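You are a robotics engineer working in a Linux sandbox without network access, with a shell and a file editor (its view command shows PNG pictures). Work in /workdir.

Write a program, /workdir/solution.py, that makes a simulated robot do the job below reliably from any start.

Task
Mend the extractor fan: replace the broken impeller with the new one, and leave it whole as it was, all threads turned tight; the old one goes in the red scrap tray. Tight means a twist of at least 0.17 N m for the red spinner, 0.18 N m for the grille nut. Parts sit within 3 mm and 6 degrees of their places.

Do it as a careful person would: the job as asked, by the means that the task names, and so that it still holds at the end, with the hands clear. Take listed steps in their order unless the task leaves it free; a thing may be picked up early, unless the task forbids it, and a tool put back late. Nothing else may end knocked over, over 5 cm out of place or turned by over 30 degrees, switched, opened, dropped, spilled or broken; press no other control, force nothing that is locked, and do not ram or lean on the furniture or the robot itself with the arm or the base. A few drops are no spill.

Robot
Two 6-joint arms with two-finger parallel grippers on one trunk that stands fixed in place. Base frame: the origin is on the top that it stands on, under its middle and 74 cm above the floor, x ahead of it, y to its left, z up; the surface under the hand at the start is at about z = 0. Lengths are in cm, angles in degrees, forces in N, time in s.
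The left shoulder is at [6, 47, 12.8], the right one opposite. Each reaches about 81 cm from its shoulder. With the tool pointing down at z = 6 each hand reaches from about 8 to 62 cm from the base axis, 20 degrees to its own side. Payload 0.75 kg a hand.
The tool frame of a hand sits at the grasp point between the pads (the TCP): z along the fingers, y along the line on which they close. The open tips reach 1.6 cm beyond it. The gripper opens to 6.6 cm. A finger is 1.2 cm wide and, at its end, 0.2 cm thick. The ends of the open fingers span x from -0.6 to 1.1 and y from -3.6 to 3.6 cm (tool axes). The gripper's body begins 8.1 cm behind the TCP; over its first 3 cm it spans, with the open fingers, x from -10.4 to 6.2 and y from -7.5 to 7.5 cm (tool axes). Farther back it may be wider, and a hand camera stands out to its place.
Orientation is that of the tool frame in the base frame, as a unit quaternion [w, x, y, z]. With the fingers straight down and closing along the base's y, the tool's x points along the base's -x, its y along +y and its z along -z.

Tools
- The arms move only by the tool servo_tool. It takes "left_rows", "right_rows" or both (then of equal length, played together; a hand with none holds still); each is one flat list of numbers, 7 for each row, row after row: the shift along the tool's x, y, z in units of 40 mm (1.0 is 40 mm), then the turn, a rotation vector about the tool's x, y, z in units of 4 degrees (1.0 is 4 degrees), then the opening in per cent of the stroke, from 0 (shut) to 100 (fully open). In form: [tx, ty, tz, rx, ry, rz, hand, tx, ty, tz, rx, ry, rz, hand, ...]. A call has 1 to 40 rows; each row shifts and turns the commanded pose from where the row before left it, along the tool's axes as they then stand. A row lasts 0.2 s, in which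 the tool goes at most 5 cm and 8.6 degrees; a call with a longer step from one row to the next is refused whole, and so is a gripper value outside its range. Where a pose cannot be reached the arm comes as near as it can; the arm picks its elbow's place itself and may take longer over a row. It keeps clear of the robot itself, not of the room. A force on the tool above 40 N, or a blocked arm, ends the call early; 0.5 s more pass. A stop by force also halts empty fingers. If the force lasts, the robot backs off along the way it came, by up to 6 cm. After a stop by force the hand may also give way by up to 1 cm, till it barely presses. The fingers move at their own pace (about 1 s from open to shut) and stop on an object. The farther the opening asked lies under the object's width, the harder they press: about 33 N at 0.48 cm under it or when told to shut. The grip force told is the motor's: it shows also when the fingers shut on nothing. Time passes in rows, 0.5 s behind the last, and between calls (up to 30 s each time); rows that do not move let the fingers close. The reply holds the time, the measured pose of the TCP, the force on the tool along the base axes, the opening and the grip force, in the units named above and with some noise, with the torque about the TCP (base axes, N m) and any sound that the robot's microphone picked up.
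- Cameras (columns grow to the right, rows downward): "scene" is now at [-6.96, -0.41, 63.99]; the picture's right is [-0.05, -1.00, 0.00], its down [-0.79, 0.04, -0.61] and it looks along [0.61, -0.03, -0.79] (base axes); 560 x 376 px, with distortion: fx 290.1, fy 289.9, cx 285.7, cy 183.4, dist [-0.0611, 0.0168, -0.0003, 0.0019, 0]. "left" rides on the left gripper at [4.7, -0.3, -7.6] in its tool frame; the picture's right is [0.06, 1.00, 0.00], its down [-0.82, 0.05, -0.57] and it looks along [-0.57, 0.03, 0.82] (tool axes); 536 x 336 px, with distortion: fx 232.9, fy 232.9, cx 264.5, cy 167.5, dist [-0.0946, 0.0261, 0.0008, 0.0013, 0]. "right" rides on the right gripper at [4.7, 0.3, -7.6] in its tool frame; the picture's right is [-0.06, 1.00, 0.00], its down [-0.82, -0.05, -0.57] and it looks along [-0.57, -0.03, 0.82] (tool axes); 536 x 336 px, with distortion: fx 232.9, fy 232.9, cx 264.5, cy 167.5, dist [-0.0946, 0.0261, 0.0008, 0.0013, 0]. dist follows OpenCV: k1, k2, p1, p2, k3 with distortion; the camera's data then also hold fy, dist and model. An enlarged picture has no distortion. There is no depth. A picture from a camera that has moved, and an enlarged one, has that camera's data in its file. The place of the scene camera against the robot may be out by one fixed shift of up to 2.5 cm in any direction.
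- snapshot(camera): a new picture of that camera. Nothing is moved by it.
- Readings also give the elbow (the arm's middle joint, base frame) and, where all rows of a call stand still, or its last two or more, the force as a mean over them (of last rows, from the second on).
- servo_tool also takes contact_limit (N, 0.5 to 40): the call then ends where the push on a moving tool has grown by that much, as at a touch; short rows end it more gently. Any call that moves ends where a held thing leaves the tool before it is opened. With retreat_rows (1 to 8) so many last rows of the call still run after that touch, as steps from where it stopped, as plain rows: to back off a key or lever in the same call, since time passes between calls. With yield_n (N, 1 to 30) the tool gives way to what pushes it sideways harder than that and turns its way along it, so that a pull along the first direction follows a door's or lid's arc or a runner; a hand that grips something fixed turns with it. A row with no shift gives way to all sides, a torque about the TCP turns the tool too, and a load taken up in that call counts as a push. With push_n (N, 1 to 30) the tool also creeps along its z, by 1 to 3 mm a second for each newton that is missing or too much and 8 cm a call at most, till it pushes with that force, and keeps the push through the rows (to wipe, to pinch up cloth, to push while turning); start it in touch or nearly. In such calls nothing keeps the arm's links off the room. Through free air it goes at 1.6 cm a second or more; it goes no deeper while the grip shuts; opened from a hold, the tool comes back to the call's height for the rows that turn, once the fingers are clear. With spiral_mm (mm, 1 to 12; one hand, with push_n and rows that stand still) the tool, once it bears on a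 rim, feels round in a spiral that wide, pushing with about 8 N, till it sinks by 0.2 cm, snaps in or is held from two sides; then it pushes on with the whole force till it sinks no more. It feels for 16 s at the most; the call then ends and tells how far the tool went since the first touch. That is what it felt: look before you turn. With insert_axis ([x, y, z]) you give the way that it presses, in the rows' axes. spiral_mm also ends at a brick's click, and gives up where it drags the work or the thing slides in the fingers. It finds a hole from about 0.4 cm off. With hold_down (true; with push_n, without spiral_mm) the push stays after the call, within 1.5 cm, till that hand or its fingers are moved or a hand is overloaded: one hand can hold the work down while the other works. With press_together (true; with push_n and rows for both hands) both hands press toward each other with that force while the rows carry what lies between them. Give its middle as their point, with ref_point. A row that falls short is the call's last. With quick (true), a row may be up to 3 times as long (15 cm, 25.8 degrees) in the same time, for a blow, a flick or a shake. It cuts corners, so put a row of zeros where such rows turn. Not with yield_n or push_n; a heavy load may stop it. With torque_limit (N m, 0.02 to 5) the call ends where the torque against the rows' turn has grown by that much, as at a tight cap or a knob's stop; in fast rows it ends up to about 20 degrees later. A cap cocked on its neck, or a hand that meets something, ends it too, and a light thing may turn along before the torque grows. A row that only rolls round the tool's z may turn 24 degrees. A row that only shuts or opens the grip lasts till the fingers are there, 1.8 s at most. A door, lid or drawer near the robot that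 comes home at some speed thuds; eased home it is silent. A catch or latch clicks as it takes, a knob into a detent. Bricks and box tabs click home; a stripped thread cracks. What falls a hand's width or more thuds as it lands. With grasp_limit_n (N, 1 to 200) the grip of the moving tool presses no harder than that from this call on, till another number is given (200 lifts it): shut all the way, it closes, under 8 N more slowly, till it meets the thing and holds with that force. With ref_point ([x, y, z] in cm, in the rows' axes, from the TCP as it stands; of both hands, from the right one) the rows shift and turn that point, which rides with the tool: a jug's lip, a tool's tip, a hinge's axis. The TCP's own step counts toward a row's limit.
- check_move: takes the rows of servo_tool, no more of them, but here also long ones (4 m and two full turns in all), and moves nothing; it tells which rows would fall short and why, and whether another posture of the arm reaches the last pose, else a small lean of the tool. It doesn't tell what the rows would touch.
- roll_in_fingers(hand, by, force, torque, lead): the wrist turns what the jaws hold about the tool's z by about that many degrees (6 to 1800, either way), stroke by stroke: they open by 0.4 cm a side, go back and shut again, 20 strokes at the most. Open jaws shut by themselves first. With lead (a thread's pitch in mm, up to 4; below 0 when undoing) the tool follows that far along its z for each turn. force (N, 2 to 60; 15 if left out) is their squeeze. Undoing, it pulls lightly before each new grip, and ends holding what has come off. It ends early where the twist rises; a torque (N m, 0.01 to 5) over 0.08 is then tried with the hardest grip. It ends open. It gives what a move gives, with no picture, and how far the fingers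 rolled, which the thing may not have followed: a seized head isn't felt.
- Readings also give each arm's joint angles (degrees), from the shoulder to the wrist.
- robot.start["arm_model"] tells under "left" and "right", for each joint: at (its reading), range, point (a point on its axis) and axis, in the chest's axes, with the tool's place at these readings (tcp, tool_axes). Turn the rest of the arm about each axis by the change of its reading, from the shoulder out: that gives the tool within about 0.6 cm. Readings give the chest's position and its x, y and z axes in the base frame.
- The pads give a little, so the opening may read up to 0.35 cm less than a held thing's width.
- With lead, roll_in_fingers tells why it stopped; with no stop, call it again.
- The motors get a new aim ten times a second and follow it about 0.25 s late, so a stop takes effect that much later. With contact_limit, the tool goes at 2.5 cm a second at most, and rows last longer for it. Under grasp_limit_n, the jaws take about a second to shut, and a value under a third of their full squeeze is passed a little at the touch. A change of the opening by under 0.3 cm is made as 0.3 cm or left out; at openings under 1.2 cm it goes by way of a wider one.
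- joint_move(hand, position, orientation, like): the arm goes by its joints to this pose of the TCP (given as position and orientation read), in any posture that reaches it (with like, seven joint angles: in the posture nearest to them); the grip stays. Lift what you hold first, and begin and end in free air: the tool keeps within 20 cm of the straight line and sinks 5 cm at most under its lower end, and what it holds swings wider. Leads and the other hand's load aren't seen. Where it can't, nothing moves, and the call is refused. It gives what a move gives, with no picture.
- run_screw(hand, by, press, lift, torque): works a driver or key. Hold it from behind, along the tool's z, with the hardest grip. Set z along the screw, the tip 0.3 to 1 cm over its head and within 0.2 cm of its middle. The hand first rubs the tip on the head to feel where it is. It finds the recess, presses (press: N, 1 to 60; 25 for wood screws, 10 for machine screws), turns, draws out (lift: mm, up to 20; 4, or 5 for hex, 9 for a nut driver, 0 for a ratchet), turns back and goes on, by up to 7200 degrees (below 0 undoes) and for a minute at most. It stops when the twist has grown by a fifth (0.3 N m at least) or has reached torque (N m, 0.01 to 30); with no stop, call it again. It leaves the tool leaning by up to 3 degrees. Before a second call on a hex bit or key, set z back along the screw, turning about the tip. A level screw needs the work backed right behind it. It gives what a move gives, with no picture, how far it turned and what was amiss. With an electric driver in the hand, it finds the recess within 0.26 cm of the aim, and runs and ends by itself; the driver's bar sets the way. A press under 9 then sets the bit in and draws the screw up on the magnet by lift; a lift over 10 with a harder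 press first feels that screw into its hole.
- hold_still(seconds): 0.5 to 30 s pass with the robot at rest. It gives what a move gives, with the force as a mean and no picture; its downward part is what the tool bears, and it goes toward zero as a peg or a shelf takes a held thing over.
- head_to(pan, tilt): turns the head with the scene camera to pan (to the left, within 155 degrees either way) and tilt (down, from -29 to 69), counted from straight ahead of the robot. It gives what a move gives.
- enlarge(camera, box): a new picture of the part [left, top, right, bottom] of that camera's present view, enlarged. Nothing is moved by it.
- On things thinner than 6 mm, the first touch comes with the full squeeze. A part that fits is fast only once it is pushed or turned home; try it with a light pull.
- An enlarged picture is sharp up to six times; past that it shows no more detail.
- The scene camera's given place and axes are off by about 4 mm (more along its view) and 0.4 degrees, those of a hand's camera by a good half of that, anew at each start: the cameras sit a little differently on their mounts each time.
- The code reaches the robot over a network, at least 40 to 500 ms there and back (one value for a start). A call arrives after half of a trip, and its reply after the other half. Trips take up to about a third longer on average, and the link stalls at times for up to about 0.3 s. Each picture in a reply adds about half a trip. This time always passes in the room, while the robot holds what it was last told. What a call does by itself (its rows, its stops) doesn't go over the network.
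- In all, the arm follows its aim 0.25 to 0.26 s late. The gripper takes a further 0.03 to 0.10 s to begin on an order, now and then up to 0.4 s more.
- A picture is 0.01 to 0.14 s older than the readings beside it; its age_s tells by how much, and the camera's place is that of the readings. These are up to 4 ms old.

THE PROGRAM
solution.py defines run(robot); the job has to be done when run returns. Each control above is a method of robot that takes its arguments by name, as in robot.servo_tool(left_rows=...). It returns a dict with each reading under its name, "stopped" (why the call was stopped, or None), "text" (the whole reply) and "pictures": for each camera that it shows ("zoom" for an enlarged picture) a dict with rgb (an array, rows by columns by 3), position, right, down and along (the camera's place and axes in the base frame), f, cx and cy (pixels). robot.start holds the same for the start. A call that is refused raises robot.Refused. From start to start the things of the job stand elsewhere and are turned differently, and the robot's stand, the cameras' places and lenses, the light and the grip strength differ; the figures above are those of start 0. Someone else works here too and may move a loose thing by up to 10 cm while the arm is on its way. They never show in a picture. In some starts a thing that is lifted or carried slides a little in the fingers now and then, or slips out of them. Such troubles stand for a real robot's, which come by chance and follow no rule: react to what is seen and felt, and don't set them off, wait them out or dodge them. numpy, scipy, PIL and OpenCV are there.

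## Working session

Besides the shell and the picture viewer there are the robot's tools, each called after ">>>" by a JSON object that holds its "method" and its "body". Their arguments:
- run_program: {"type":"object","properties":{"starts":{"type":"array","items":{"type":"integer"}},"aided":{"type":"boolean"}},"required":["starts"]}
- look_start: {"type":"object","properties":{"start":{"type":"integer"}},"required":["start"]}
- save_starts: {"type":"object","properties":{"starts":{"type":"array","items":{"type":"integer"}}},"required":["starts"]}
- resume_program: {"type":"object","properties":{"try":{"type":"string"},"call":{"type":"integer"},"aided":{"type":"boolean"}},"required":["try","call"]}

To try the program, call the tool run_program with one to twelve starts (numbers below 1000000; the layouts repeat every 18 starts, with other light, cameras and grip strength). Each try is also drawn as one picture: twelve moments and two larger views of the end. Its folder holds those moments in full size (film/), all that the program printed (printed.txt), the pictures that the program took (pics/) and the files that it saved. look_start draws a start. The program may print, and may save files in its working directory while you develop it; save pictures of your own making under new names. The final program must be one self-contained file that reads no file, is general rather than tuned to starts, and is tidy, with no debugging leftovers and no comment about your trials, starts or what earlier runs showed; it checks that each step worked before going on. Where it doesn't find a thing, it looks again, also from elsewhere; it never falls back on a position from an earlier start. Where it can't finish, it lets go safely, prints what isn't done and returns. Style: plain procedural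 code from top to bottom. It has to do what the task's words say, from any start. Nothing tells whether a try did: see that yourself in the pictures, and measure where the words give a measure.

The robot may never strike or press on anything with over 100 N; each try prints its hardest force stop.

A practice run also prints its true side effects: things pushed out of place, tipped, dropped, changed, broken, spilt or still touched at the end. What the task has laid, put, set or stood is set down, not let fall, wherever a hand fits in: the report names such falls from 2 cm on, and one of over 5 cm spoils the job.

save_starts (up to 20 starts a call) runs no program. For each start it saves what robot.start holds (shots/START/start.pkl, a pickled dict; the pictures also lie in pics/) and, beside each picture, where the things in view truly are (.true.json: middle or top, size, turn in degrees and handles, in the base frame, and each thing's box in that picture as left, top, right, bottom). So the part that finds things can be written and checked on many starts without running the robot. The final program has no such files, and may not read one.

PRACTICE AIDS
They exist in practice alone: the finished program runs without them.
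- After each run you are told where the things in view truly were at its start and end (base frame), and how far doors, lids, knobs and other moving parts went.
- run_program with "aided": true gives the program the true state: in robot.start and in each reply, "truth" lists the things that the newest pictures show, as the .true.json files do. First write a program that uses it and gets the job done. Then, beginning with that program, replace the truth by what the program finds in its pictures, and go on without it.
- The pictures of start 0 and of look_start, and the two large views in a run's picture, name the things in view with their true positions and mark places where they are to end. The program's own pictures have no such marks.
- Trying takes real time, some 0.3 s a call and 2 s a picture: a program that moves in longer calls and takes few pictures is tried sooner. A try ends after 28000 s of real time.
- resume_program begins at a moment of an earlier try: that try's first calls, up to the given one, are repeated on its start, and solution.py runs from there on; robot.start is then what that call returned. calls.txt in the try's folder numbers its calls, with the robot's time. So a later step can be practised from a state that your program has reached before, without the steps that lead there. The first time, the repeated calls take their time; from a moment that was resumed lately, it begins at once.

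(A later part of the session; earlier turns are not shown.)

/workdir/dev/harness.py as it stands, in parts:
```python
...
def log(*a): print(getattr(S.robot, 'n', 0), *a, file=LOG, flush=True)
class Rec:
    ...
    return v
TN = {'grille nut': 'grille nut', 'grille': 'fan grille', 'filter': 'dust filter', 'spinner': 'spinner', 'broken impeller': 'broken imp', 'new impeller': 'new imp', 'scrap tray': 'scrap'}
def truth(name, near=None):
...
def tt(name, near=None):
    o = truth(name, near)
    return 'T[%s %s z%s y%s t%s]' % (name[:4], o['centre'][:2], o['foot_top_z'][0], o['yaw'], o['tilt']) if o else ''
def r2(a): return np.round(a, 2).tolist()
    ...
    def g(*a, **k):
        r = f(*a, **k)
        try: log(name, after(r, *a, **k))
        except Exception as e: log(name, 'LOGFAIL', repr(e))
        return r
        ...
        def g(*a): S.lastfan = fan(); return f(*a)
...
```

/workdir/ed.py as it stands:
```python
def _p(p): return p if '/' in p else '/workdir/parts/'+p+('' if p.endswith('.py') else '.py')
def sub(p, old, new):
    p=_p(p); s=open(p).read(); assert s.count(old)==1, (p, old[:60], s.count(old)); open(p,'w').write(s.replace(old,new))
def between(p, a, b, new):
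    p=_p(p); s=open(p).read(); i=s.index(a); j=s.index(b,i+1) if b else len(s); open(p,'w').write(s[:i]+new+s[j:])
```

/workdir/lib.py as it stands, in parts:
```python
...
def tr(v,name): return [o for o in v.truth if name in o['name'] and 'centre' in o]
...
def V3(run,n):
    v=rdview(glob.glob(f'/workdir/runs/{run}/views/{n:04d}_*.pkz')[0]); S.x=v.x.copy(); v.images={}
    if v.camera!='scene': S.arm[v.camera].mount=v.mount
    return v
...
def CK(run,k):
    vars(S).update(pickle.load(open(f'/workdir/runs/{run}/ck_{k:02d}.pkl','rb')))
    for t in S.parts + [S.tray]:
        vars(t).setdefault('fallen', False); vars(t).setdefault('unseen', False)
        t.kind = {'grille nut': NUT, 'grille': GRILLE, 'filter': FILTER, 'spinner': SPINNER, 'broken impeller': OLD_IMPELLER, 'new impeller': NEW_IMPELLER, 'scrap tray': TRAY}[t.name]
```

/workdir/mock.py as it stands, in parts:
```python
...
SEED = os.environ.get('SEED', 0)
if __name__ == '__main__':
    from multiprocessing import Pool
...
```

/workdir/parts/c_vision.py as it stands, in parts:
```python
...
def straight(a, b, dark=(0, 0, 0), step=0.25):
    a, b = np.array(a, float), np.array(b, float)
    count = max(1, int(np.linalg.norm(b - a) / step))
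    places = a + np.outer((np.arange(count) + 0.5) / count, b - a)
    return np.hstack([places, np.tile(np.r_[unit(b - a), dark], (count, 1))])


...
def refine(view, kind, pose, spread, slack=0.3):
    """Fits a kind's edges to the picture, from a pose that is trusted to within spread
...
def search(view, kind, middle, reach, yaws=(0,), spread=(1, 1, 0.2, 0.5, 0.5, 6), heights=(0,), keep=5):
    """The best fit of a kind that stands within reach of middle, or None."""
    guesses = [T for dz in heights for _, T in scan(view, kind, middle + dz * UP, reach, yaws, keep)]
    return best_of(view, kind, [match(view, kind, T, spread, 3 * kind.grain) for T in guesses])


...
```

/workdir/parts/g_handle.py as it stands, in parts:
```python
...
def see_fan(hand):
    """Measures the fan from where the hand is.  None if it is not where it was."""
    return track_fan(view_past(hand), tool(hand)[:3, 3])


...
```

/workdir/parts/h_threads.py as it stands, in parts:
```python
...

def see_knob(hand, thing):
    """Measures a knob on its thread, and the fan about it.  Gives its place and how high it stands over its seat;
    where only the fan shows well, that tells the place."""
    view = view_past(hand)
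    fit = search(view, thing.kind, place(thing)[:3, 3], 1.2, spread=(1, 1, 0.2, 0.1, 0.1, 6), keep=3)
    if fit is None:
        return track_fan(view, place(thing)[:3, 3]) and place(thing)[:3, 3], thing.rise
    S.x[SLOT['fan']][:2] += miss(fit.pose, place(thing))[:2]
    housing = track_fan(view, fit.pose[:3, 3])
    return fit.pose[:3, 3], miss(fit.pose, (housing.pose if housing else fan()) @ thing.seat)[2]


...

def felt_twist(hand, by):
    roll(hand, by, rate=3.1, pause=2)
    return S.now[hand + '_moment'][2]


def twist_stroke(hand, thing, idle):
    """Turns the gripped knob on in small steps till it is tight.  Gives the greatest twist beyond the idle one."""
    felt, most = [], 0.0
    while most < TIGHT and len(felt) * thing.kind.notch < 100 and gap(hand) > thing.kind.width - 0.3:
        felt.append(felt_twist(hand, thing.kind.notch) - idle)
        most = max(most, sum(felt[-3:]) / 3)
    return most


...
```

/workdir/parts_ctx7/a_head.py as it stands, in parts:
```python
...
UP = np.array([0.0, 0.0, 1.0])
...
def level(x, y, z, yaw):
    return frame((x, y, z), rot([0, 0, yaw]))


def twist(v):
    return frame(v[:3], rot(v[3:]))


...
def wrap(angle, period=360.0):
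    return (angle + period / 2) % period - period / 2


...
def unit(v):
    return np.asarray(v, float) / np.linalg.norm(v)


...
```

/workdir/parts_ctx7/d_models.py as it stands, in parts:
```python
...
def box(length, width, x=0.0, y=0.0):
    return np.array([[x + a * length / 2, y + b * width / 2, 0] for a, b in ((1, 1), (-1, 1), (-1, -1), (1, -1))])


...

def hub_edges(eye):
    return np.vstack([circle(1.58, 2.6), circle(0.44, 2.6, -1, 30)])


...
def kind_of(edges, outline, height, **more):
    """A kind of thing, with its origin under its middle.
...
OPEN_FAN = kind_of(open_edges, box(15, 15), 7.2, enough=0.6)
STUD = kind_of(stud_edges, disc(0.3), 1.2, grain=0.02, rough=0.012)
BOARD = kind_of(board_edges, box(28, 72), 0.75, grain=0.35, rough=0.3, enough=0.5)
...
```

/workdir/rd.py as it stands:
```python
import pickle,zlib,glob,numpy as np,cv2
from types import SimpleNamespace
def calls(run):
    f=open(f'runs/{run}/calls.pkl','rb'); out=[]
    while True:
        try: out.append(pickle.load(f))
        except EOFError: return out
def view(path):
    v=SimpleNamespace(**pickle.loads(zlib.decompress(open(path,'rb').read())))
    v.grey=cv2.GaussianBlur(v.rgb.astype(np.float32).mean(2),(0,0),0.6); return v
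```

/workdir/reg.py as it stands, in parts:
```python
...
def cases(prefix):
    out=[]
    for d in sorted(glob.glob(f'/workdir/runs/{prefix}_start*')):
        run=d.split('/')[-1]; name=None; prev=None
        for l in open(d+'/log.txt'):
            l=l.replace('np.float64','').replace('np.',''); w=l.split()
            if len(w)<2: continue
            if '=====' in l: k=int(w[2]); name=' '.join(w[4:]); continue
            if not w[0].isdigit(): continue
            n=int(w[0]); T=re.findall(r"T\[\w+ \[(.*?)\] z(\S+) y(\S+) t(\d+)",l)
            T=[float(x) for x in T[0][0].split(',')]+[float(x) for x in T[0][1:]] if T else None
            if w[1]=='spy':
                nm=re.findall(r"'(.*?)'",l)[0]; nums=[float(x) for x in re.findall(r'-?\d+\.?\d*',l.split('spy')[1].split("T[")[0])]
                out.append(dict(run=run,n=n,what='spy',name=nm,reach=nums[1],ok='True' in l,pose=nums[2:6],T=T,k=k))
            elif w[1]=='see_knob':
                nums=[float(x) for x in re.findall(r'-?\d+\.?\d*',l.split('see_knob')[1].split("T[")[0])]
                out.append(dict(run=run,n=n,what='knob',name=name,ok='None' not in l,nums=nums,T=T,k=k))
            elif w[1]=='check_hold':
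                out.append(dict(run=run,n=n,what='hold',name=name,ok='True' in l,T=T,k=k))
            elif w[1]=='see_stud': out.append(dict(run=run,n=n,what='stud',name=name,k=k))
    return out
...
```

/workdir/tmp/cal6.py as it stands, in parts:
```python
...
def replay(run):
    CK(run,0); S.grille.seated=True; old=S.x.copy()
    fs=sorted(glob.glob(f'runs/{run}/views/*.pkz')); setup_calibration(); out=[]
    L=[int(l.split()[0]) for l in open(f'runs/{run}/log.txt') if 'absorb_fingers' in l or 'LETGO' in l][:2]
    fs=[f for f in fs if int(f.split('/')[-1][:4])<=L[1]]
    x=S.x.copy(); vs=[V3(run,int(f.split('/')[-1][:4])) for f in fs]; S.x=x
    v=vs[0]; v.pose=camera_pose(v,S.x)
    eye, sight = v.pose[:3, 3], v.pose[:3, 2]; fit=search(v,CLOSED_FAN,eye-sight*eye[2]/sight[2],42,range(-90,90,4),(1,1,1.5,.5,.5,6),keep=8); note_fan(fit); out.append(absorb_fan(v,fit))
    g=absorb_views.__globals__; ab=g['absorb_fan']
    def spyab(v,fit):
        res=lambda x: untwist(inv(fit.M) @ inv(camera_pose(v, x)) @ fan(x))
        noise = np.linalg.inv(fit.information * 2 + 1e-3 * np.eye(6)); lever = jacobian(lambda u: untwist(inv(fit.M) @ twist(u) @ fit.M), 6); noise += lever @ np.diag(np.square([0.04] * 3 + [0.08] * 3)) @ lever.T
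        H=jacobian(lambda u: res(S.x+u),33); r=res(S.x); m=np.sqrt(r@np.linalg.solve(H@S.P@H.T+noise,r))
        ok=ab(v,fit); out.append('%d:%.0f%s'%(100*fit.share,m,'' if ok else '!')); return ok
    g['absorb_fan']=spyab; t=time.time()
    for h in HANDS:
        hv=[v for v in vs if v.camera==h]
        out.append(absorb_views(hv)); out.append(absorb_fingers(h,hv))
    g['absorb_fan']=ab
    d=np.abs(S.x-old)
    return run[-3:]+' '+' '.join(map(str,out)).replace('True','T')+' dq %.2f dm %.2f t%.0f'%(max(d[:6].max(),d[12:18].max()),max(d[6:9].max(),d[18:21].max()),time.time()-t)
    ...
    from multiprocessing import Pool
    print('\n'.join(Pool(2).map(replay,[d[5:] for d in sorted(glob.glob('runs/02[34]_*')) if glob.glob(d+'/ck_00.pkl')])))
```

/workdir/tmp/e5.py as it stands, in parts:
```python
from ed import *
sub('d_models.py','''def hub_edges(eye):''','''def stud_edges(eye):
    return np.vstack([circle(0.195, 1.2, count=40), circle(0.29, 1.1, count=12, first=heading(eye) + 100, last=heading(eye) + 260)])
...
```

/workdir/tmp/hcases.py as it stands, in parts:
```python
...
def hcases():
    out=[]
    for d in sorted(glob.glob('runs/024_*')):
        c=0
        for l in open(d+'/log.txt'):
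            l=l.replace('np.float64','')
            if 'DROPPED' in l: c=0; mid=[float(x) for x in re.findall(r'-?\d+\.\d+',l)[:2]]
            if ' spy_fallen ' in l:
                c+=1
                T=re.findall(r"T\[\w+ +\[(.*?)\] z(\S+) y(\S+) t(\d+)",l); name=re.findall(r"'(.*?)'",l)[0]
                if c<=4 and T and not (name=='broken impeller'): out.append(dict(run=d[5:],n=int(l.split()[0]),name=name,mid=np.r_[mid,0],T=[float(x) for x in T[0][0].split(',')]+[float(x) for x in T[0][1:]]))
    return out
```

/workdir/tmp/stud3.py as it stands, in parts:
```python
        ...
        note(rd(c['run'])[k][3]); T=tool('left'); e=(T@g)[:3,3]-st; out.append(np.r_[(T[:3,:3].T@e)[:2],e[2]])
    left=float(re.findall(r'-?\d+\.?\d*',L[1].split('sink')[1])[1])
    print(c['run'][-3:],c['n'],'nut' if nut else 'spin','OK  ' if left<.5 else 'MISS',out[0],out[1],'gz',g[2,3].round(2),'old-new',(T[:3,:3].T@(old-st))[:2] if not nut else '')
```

```bash
cd /workdir; cat m.py; for s in 138 145 141 147; do grep -E "seek_fan \('(left|right)" runs/025_start$s/log.txt | awk -v s=$s '$1>300 && $1<800 {printf "%s ", $1} END {print s}'; done
```

```text
# m.py cols scale run:n ... montage of views from several runs
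import sys,glob
from rd import *
from PIL import Image, ImageDraw
cols=int(sys.argv[1]); sc=float(sys.argv[2]); sel=[]
for a in sys.argv[3:]:
    r,n=a.split(':'); r=r if '_' in r else glob.glob(f'runs/*_start{r}')[-1].split('/')[-1] if 0 else (r if '_' in r else sorted(glob.glob(f'runs/*_start{r}'))[-1].split('/')[-1])
    for k in n.split(','): sel+=glob.glob(f'runs/{r}/views/{int(k):04d}_*.pkz')
w,h=int(560*sc),int(376*sc)
if all('scene' not in f for f in sel): w,h=int(536*sc),int(336*sc)
W=Image.new('RGB',(w*cols,h*((len(sel)+cols-1)//cols)))
for k,f in enumerate(sel):
    im=Image.fromarray(view(f).rgb); im=im.resize((int(im.width*sc),int(im.height*sc)),Image.LANCZOS)
    d=ImageDraw.Draw(im); d.rectangle([0,0,100,11],fill='black'); d.text((2,0),f.split('/')[1].split('start')[1]+' '+f.split('/')[-1][:-4],fill='yellow')
    W.paste(im,((k%cols)*w,(k//cols)*h))
W.save('tmp/a.png')
320 404 486 568 616 696 702 708 737 739 138
305 329 403 432 509 555 642 688 738 740 145
315 385 417 492 542 624 663 665 705 707 724 760 141
321 383 467 561 606 681 713 715 754 792 147
```

```bash
cd /workdir; python3 m.py 3 1 138:320,404,696 145:329,642 141:385,663 147:321,681
```

```text
(no output)
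```

View /workdir/tmp/a.png

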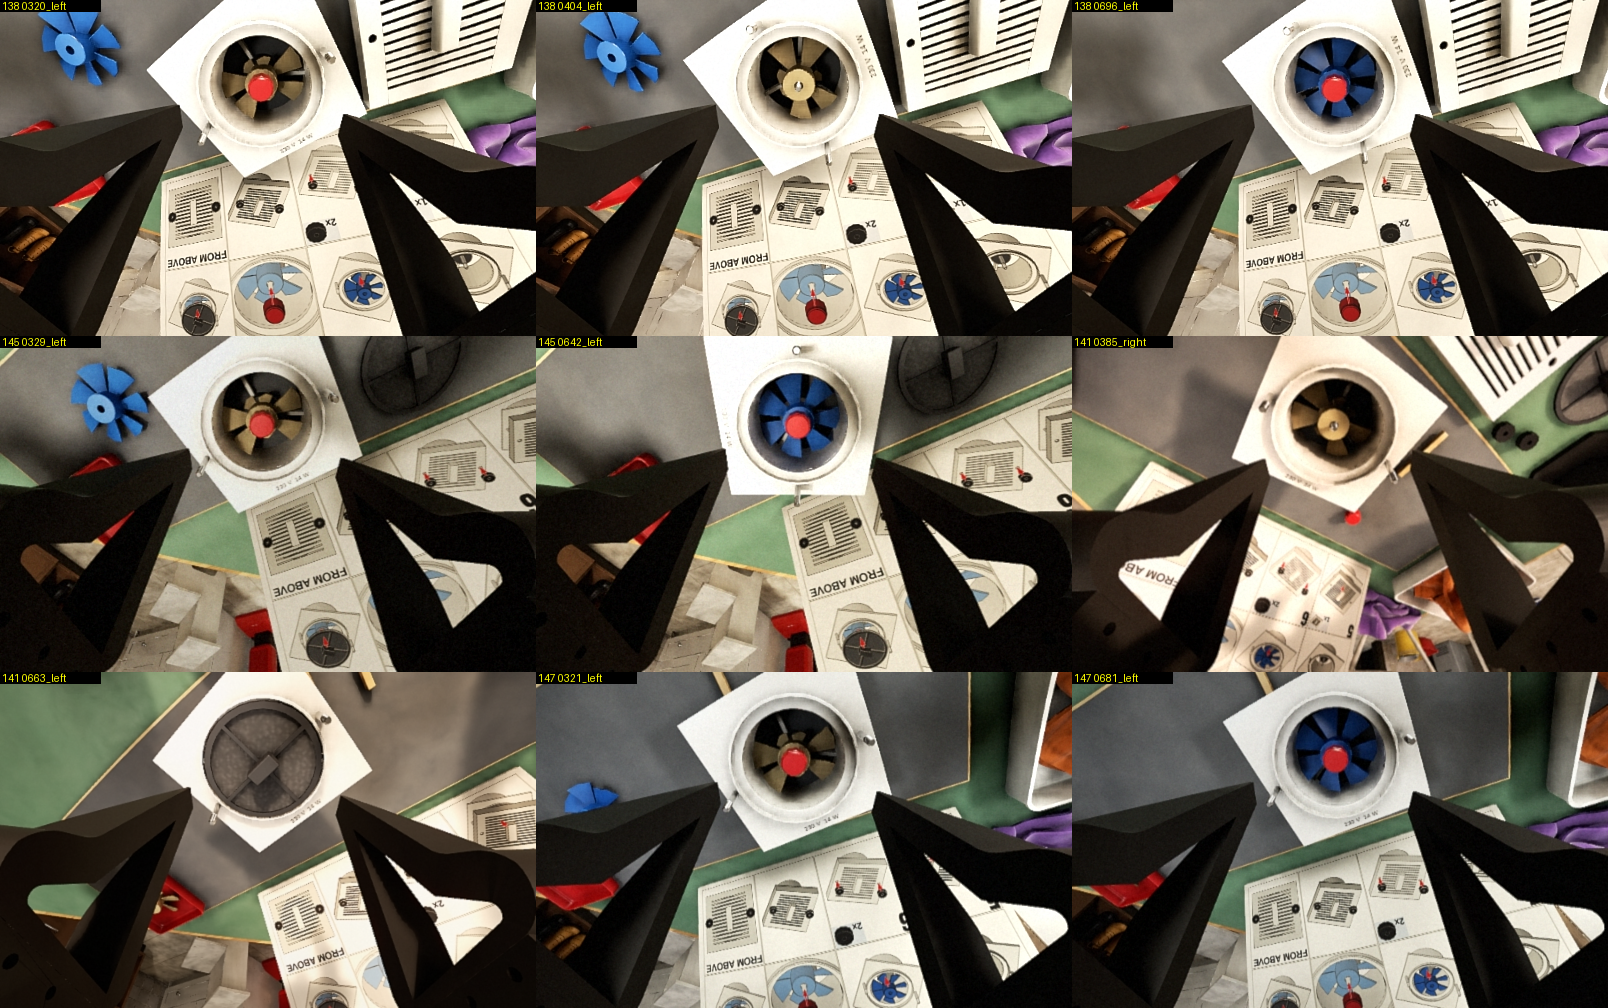

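```bash
cd /workdir; cat > tmp/e4.py <<'EOF'
from ed import *
sub('d_models', "def hub_edges(eye):", '''def post_edges(eye):
    """The flanks of the fan's two studs."""
    feet = np.array([[0, 6.4, 7.3], [0, -6.4, 7.3]])
    flanks = [foot + side * unit(np.cross(eye - foot, UP)) for foot in feet for side in (0.29, -0.29)]
    return np.vstack([straight(flank, flank + 3.3 * UP, step=0.2) for flank in flanks])


def hub_edges(eye):''')
sub('d_models', "STUD = kind_of(", "POSTS = kind_of(post_edges, box(1, 14), 9.0, blur=1.2)\nSTUD = kind_of(")
EOF
python3 -c "import sys; sys.path.insert(0,'.'); exec(open('tmp/e4.py').read())"
cat > tmp/posts.py <<'EOF'
import sys; sys.path.insert(0,'/workdir')
from lib import *
import re
def one(d):
    run=d[5:]; out=[]
    if not glob.glob(d+'/ck_00.pkl'): return out
    CK(run,0); k=-1
    for l in open(d+'/log.txt'):
        w=l.split()
        if '=====' in l: k=int(w[2]); continue
        if len(w)>2 and w[1]=='seek_fan' and 'scene' not in l and 'None' not in l and 3<=k<=9 and int(w[0])<1000:
            m=re.search(r'\[([-0-9.]+), ([-0-9.]+), ([-0-9.]+)\]\), .T\[hous.* y([-0-9.]+)',l.replace('np.float64',''))
            if not m: continue
            v=V3(run,int(w[0])); g=tr(v,'fan grille'); h=tr(v,'housing')
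            if g and h and g[0]['foot_top_z'][0]>6: continue
            T=level(float(m[1]),float(m[2]),0,float(m[3]))
            if abs(wrap(float(m[3])-float(m[4])-90,180))>45: T=T@level(0,0,0,90)
            f=[refine(v,POSTS,T@level(0,0,0,t),(.15,.15,.05,.1,.1,1),.25) for t in (0,90)]
            out.append((run[-3:],int(w[0]),f[0].share,f[1].share,f[0].seen,f[1].seen))
    return out
if __name__=='__main__':
    from multiprocessing import Pool
    R=sum(Pool(2).map(one,sorted(glob.glob('runs/02[345]_*'))),[])
    A=np.array([r[2:] for r in R]); print(len(R)); print('right',np.percentile(A[:,0],[0,1,5,25,50])); print('wrong',np.percentile(A[:,1],[50,75,95,99,100])); print('diff',np.percentile(A[:,0]-A[:,1],[0,1,5,25,50]))
    for r in sorted(R,key=lambda r:r[2]-r[3])[:10]: print(r[:2],np.array(r[2:]))
EOF
OMP_NUM_THREADS=1 python3 tmp/posts.py
```

```text
282
right [0.53 0.61 0.67 0.74 0.8 ]
wrong [0.27 0.38 0.5  0.56 0.56]
diff [0.01 0.25 0.33 0.42 0.5 ]
('128', 294) [0.58 0.56 0.52 1.  ]
('131', 441) [0.69 0.5  1.   1.  ]
('128', 316) [0.76 0.52 0.59 1.  ]
('142', 324) [0.82 0.56 0.94 1.  ]
('149', 730) [0.68 0.41 0.89 1.  ]
('146', 530) [0.73 0.45 0.94 1.  ]
('142', 730) [0.77 0.48 1.   1.  ]
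('147', 295) [0.64 0.36 0.92 1.  ]
('142', 298) [0.78 0.48 0.91 1.  ]
('111', 736) [0.53 0.23 1.   1.  ]
```

```bash
cd /workdir; python3 st.py 025_start147 10 12 | cut -c1-1800; python3 st.py 025_start140 10 10 900 1000| cut -c1-1500; python3 st.py 025_start141 10 10 900 1020 | cut -c1-1500
```

```text
752 ===== 10 install grille nut
 756:spy(2.5,ok 8.98,25.83,0.0) 759:spy(1.5,ok 8.96,25.96,0.13) T(9.5,25.7 z0.0 y-4 t0) 768:TAKE T(9.5,25.3 z1.6 y-4 t0)
 772:stud(-0.05,0.03) 774:hold(ok 0.02,0.04,-1.87,0.18,-0.04 gap2.41) 784:hover(-0.02,-0.02,-0.02) 787:sink(0.21 d0.03,-0.07 F9.3) 790:MOUNT T(27.2,22.2 z10.2 y12 t0)
 801:knob(0.63/0.6) 808:knob(0.58/0.51) 814:knob(0.49/0.43) 821:knob(0.42/0.34) 827:knob(0.33/0.26) 834:knob(0.23/0.17) 842:knob(0.14/0.08) 847:knob(0.06/0.02) 847:RUN_DOWN T(26.7,22.7 z9.6 y84 t0)
 868:sink(0.87 d-0.06,-0.19 F4.0) 880:knob(0.09/0.02) 900:TW(0.04 idle0.08 gap2.31) 903:knob(0.05/0.02) 922:TW(0.12 idle0.08 gap2.31) 925:knob(0.04/0.02) 943:TW(0.27 idle0.08 gap2.44) 946:knob(0.05/0.02) 961:TW(0.25 idle0.08 gap2.08) 964:trac(0.97|-0.61,-0.08,-6.05) 964:knob(-0.01/0.02) 974:TW(0.32 idle0.08 gap2.38) 978:TIGHTEN T(27.8,23.3 z9.6 y142 t0)
 
981 ===== 11 install grille nut
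 1001:spy(2.5,ok 7.86,29.29,0.0) 1004:spy(1.5,ok 7.89,29.4,0.1) T(8.4,29.1 z0.0 y-69 t0) 1014:TAKE T(8.5,29.0 z1.7 y-70 t1)
 1018:stud(0.04,-0.13) 1020:hold(ok -0.02,0.04,-1.96,0.18,0.15 gap2.34) 1029:hover(0.02,0.03,-0.07) 1032:sink(0.23 d0.04,-0.03 F-2.8) 1035:MOUNT T(27.6,21.7 z10.2 y-38 t0)
 1046:knob(0.65/0.6) 1056:knob(0.56/0.51) 1063:knob(0.48/0.43) 1069:knob(0.38/0.34) 1075:knob(0.3/0.26) 1082:knob(0.22/0.17) 1088:knob(0.11/0.08) 1096:knob(0.04/0.02) 1096:RUN_DOWN T(27.0,22.1 z9.6 y38 t0)
 1119:sink(0.83 d-0.08,-0.2 F5.4) 1131:knob(0.08/0.02) 1152:TW(0.1 idle0.08 gap2.31) 1155:knob(0.04/0.02) 1173:TW(0.2 idle0.08 gap2.31) 1176:knob(0.02/0.02) 1186:TW(0.29 idle0.08 gap2.41) 1190:TIGHTEN T(27.2,22.3 z9.6 y-179 t0)
 
1193 ===== 12 finish


713 ===== 10 install grille nut
 905:TW(0.06 idle0.06 gap2.3) 908:knob(0.01/0.02) 926:TW(0.18 idle0.06 gap2.32) 929:knob(0.0/0.02) 949:TW(0.26 idle0.06 gap2.16) 952:trac-NONE T(22.3,1.3 z0.7 y79 t0) 952:knob(NONE) 955:trac(1.0|-0.87,0.01,-8.09) 955:knob(-0.01/0.02) 959:unsettled(1.82,1.13,-0.29) 960:shut(0.0) 963:knob(-0.01/0.02) 973:TW(0.3 idle0.06 gap2.35) 977:TIGHTEN T(24.1,8.8 z9.6 y0 t0)


703 ===== 10 install grille nut
 904:TW(0.08 idle0.06 gap2.46) 907:knob(0.03/0.02) 925:TW(0.2 idle0.06 gap2.36) 928:trac(0.99|-0.29,-0.08,-3.33) 928:knob(0.03/0.02) 947:TW(0.29 idle0.06 gap2.08) 950:trac(1.0|-0.78,-0.02,-7.61) 950:knob(-0.03/0.02) 954:unsettled(1.48,1.32,-0.32) 955:shut(0.0) 958:trac(1.0|0.58,-0.19,4.52) 958:knob(-0.04/0.02) 962:unsettled(-0.81,0.37,-0.44) 963:shut(0.0) 966:trac-NONE T(22.0,9.8 z0.1 y83 t6) 966:knob(NONE) 969:trac-NONE T(22.0,9.8 z0.1 y83 t6) 969:knob(NONE) 972:trac-NONE T(22.0,9.8 z0.1 y84 t6) 972:knob(NONE) 975:trac-NONE T(22.0,9.8 z0.1 y84 t6) 975:knob(NONE) 979:TIGHTEN T(22.1,17.7 z8.7 y-16 t14)
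```

```bash
cd /workdir; cat > tw.py <<'EOF'
# tw.py run lo hi : true relative angle of knob per stroke
import sys,re
run,lo,hi=sys.argv[1],int(sys.argv[2]),int(sys.argv[3]); h=None; felt=[]
for l in open(f'runs/{run}/log.txt'):
    l=l.replace('np.float64','').rstrip(); w=l.split()
    if not w or not w[0].isdigit() or not lo<=int(w[0])<=hi: continue
    T=re.findall(r"T\[\w+ \[(.*?)\] z(\S+) y(\S+) t(\d+)",l)
    if w[1]=='track_fan' and T: h=T[0]
    elif w[1]=='see_knob' and T: print(w[0],'knob',T[0],'housing',h,'rel',(float(T[0][2])-float(h[2])+180)%360-180)
    elif w[1]=='felt_twist': felt.append(re.findall(r'-?\d+\.?\d*',l)[1])
    elif w[1]=='twist_stroke': print('   ',' '.join(felt).replace('0.','.'),'|',l.split('(',1)[1][:24]); felt=[]
    elif w[1] in('press','settle','shut'): print('   ',l[:110])
EOF
python3 tw.py 025_start147 865 1000 | grep -v settle; python3 tw.py 025_start141 900 985; grep -E "^(9[4-7][0-9]|98[0-3]) " runs/025_start141/mycalls.txt | sed -n '8,44p' | cut -c1-150
```

```text
    869 press (True, [29.93, 13.58, 10.57, 20.75, 50.47], [1.6, 2.5, 11.7])
880 knob ('26.7, 22.7', '9.6', '84.0', '0') housing ('27.2, 16.3', '0.7', '95.0', '0') rel -11.0
    883 shut (True, 2.31)
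    .1 .09 .08 .11 .08 .07 .06 .1 .09 .13 .12 .09 .15 .1 .13 .09 .1 .13 .13 .09 .09 .08 .03 .09 .11 .12 | [0.04, 0.08], 2.31, 'T[g
903 knob ('26.7, 22.7', '9.6', '-16.0', '0') housing ('27.2, 16.3', '0.7', '95.0', '0') rel -111.0
    905 shut (True, 2.41)
    .02 .06 .1 .09 .1 .1 .12 .18 .16 .13 .11 .18 .18 .21 .19 .2 .23 | [0.12, 0.08], 2.31, 'T[g
925 knob ('26.7, 22.7', '9.6', '-106.0', '0') housing ('27.2, 16.3', '0.7', '95.0', '0') rel 159.0
    926 shut (True, 2.44)
    .08 .16 .23 .23 .31 .25 .25 .26 .28 .28 .28 .34 .37 .35 .29 .34 .32 | [0.27, 0.08], 2.44, 'T[g
946 knob ('27.0, 22.8', '9.6', '-178.0', '0') housing ('27.3, 16.4', '0.7', '92.0', '0') rel 90.0
    948 shut (True, 2.38)
    .28 .34 .36 .25 .27 .33 .34 .33 .31 .26 .33 .35 .13 | [0.25, 0.08], 2.08, 'T[g
964 knob ('27.8, 23.3', '9.6', '149.0', '0') housing ('27.4, 16.9', '0.7', '86.0', '0') rel 63.0
    967 shut (True, 2.48)
    .36 .3 .23 .15 .41 .4 .41 | [0.32, 0.08], 2.38, 'T[g
    993 shut (True, 1.72)
    .15 .07 .15 .12 .15 | [0.08, 0.06], 2.46, 'T[g
907 knob ('22.1, 13.1', '9.6', '119.0', '0') housing ('22.1, 6.7', '0.7', '89.0', '0') rel 30.0
    907 settle (True, [-0.05, 0.02, 0.06, 0.01, 0.11, 0.0])
    908 shut (True, 2.31)
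    .12 .17 .13 .13 .16 .18 .21 .23 .2 .29 .26 .22 .25 .31 .22 .26 .25 | [0.2, 0.06], 2.36, 'T[gr
928 knob ('22.6, 13.2', '9.6', '23.0', '0') housing ('22.2, 6.8', '0.7', '86.0', '0') rel -63.0
    929 settle (True, [-0.03, -0.03, -0.04, 0.13, -0.05, -0.21])
    930 shut (True, 2.32)
    .21 .29 .29 .35 .31 .33 .28 .25 .2 .28 .3 .24 .31 .34 .35 .37 .19 | [0.29, 0.06], 2.08, 'T[g
950 knob ('23.9, 13.9', '9.6', '-24.0', '0') housing ('22.6, 7.7', '0.7', '78.0', '0') rel -102.0
    954 settle (False, [1.48, 1.32, -0.32, 1.71, -0.2, 2.05])
    955 shut (False, 0.0)
958 knob ('23.4, 15.6', '9.6', '-16.0', '0') housing ('22.6, 9.2', '0.7', '83.0', '0') rel -99.0
    962 settle (False, [-0.81, 0.37, -0.44, 1.74, 1.2, -1.24])
    963 shut (False, 0.0)
947 servo_tool 1632.6 {'left_rows': 4} [23.57, 13.51, 11.53] [2.6, 2.6, 1.5] [-0.17, 0.03, 0.19] 2.08   roll
948 servo_tool 1634.1 {'left_rows': 3} [22.95, 13.15, 11.55] [-0.8, 1.9, -0.6] [0.06, -0.03, 0.06] 3.77   stay
949 servo_tool 1635.8 {'left_rows': 5} [22.5, 12.15, 11.72] [-0.4, -6.8, -2.0] [-0.25, 0.0, -0.28] 3.78   roll
950 snapshot None {'camera': 'left'}       view_past
951 servo_tool 1637.8 {'left_rows': 2} [22.59, 12.43, 11.76] [-1.0, -18.2, -1.4] [-0.15, 0.0, -0.27] 3.74   follow
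952 servo_tool 1638.9 {'left_rows': 2} [22.6, 12.52, 11.77] [-1.0, -20.6, 2.9] [-0.11, 0.13, -0.34] 3.74   follow
953 servo_tool 1640.1 {'left_rows': 2} [22.64, 12.56, 11.76] [-2.2, -18.6, 3.2] [-0.32, -0.04, -0.4] 3.73   follow
954 servo_tool 1641.2 {'left_rows': 2} [22.71, 12.64, 11.76] [-4.5, -16.7, 5.5] [-0.39, 0.04, -0.34] 3.72   follow
955 servo_tool 1642.9 {'left_rows': 5} [23.89, 13.39, 11.79] [0.0, -10.8, 3.3] [-0.16, 0.07, -0.04] 0.0   stay
956 servo_tool 1644.8 {'left_rows': 3} [25.34, 14.01, 11.89] [6.7, -10.2, 1.4] [-0.08, 0.03, 0.13] 3.7   stay
957 servo_tool 1645.8 {'left_rows': 1} [25.36, 14.12, 11.89] [6.5, -8.1, 5.7] [-0.2, 0.07, 0.03] 3.74   roll
958 snapshot None {'camera': 'left'}       view_past
959 servo_tool 1647.7 {'left_rows': 2} [24.75, 14.85, 11.97] [15.2, -23.9, 2.7] [-0.12, 0.0, 0.32] 3.69   follow
960 servo_tool 1648.8 {'left_rows': 2} [24.61, 14.93, 11.97] [14.0, -19.5, 10.4] [-0.52, 0.13, 0.46] 3.65   follow
961 servo_tool 1650.0 {'left_rows': 2} [24.55, 15.09, 11.97] [12.0, -16.7, 10.8] [-0.56, -0.05, 0.48] 3.63   follow
962 servo_tool 1651.1 {'left_rows': 2} [24.46, 15.18, 11.9] [12.5, -15.9, 17.4] [-0.5, 0.21, 0.42] 3.64   follow
963 servo_tool 1652.8 {'left_rows': 5} [23.42, 14.83, 11.87] [6.6, -17.8, 7.5] [-0.13, 0.09, 0.06] 0.0   stay
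964 servo_tool 1654.5 {'left_rows': 3} [24.9, 15.32, 11.98] [13.7, -16.1, 5.7] [-0.34, -0.07, 0.29] 3.64   stay
965 servo_tool 1655.4 {'left_rows': 1} [24.89, 15.32, 11.98] [12.5, -17.4, 5.9] [-0.35, -0.03, 0.29] 3.65   roll
966 snapshot None {'camera': 'left'}       view_past
967 servo_tool 1657.5 {'left_rows': 3} [24.85, 15.31, 11.98] [12.6, -16.8, 6.4] [-0.32, -0.02, 0.3] 3.65   stay
968 servo_tool 1658.4 {'left_rows': 1} [24.85, 15.32, 11.96] [11.8, -16.8, 6.6] [-0.37, -0.06, 0.29] 3.65   roll
969 snapshot None {'camera': 'left'}       view_past
970 servo_tool 1660.6 {'left_rows': 3} [24.81, 15.31, 11.96] [12.9, -16.8, 8.1] [-0.36, -0.02, 0.29] 3.65   stay
971 servo_tool 1661.5 {'left_rows': 1} [24.8, 15.31, 11.96] [12.2, -16.4, 6.6] [-0.32, -0.03, 0.29] 3.65   roll
972 snapshot None {'camera': 'left'}       view_past
973 servo_tool 1663.7 {'left_rows': 3} [24.76, 15.27, 11.97] [12.3, -17.4, 7.2] [-0.29, -0.02, 0.3] 3.66   stay
974 servo_tool 1664.6 {'left_rows': 1} [24.75, 15.26, 11.97] [12.5, -16.6, 6.7] [-0.29, 0.0, 0.33] 3.66   roll
975 snapshot None {'camera': 'left'}       view_past
976 servo_tool 1666.8 {'left_rows': 3} [24.72, 15.25, 11.97] [12.2, -17.0, 6.5] [-0.31, -0.01, 0.31] 3.66   stay
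977 servo_tool 1667.9 {'right_rows': 2} [24.77, 3.77, 12.7] [-2.4, 2.8, 5.8] [0.09, -0.05, -0.1] 0.0   stay
978 servo_tool 1670.0 {'right_rows': 7} [24.5, 3.57, 16.05] [-0.4, -0.3, -3.8] [0.03, -0.05, -0.04] 0.0   follow
979 servo_tool 1674.4 {'right_rows': 18} [21.32, -32.55, 22.32] [1.8, 2.9, 1.3] [0.08, -0.04, 0.09] 0.0   follow
980 servo_tool 1675.5 {'left_rows': 2} [24.1, 16.96, 11.36] [1.9, -3.2, 5.6] [-0.18, -0.12, 0.09] 3.83   stay
981 servo_tool 1677.0 {'left_rows': 4} [24.11, 17.0, 11.32] [2.8, -2.1, 5.2] [-0.17, -0.11, 0.09] 3.83   stay
982 servo_tool 1679.2 {'left_rows': 7} [23.61, 17.93, 13.78] [-1.3, 0.0, -3.5] [-0.11, -0.06, 0.04] 3.8   follow
983 servo_tool 1684.3 {'left_rows': 22} [21.3, 10.67, 19.84] [-3.7, 5.8, -2.8] [-0.05, -0.01, 0.05] 6.6   follow
```

```bash
cd /workdir; python3 m.py 3 1 141:928,950,958,966 140:952,955
```

```text
(no output)
```

View /workdir/tmp/a.png

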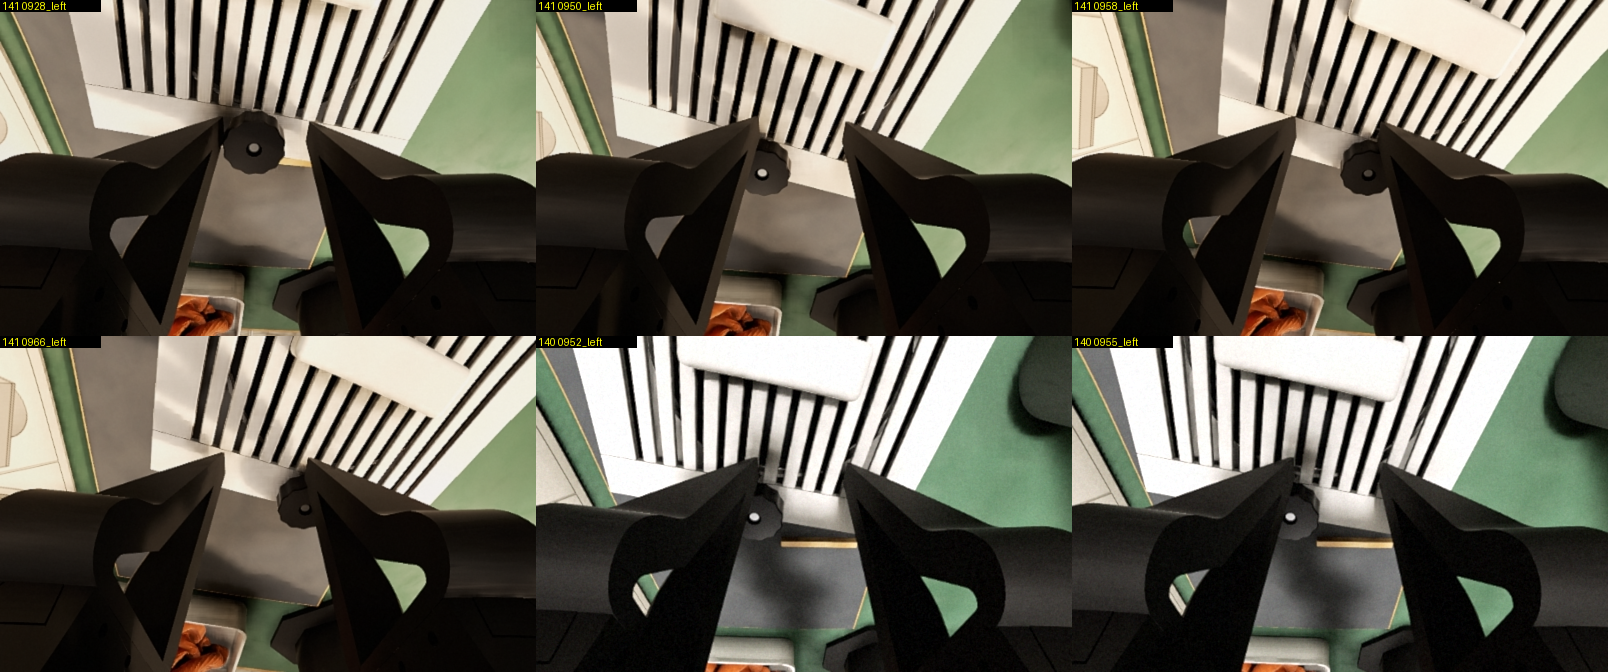

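```bash
cd /workdir
sed -i 's/POSTS = kind_of(post_edges, box(1, 14), 9.0, blur=1.2)/POSTS = kind_of(post_edges, box(1, 14), 9.0, blur=1.2, faint=9.0)/' parts/d_models.py; OMP_NUM_THREADS=1 python3 tmp/posts.py | head -8
for d in runs/025_*; do echo ${d: -3} $(awk '/===== 8/,/===== 10/' $d/log.txt | sed 's/np.float64//g' | grep -E "see_filter|check_hold" | grep -i "filt" | sed -E "s/^([0-9]+) check_hold \(True, \[[^]]*, ([-0-9.]+)\], .*y([-0-9.]+) t.*\[[-0-9.]+, [-0-9.]+, [-0-9.]+, ([-0-9.]+),.*/hold\2:\3:\4/; s/^([0-9]+) see_filter \(\[.*, ([-0-9.]+)\], .*y([-0-9.]+) t.*/SEE\2:\3/" | cut -c1-30 | tail -3) $(awk '/===== 9/,/===== 10/' $d/log.txt | grep -m1 seek_fan | sed -E 's/.*y([-0-9.]+) t.*/housing \1/'); done
```

```text
282
right [0.43 0.48 0.53 0.64 0.69]
wrong [0.12 0.16 0.23 0.33 0.47]
diff [0.3  0.38 0.42 0.52 0.58]
('138', 739) [0.52 0.22 1.   1.  ]
('128', 316) [0.66 0.36 0.59 1.  ]
('133', 751) [0.53 0.16 1.   1.  ]
('144', 308) [0.43 0.05 0.84 1.  ]
138 724 check_hold (np.True_, [0.1 SEE-0.03:-82.0 housing -172.0
139 643 check_hold (np.True_, [-0. SEE0.74:97.0 housing 94.0
140 658 check_hold (np.True_, [-0. SEE0.1:107.0 housing 106.0
141 646 check_hold (np.True_, [0.0 SEE-0.17:100.0 housing 98.0
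142 714 check_hold (np.True_, [-0. SEE0.65:95.0 housing 94.0
143 669 check_hold (np.True_, [0.0 SEE0.58:98.0 housing 97.0
144 685 check_hold (np.True_, [0.0 SEE-0.35:124.0 housing 124.0
145 711 check_hold (np.True_, [-0. 725 check_hold (np.True_, [-0. SEE0.32:64.0 housing -28.0
146 834 check_hold (np.True_, [-0. 850 check_hold (np.True_, [-0. SEE-0.43:95.0 housing 95.0
147 698 check_hold (np.True_, [-0. SEE0.55:92.0 housing 92.0
148 677 check_hold (np.True_, [-0. SEE0.16:116.0 housing 114.0
149 695 check_hold (np.True_, [0.0 711 check_hold (np.True_, [0.0 SEE-1.07:93.0 housing 94.0
```

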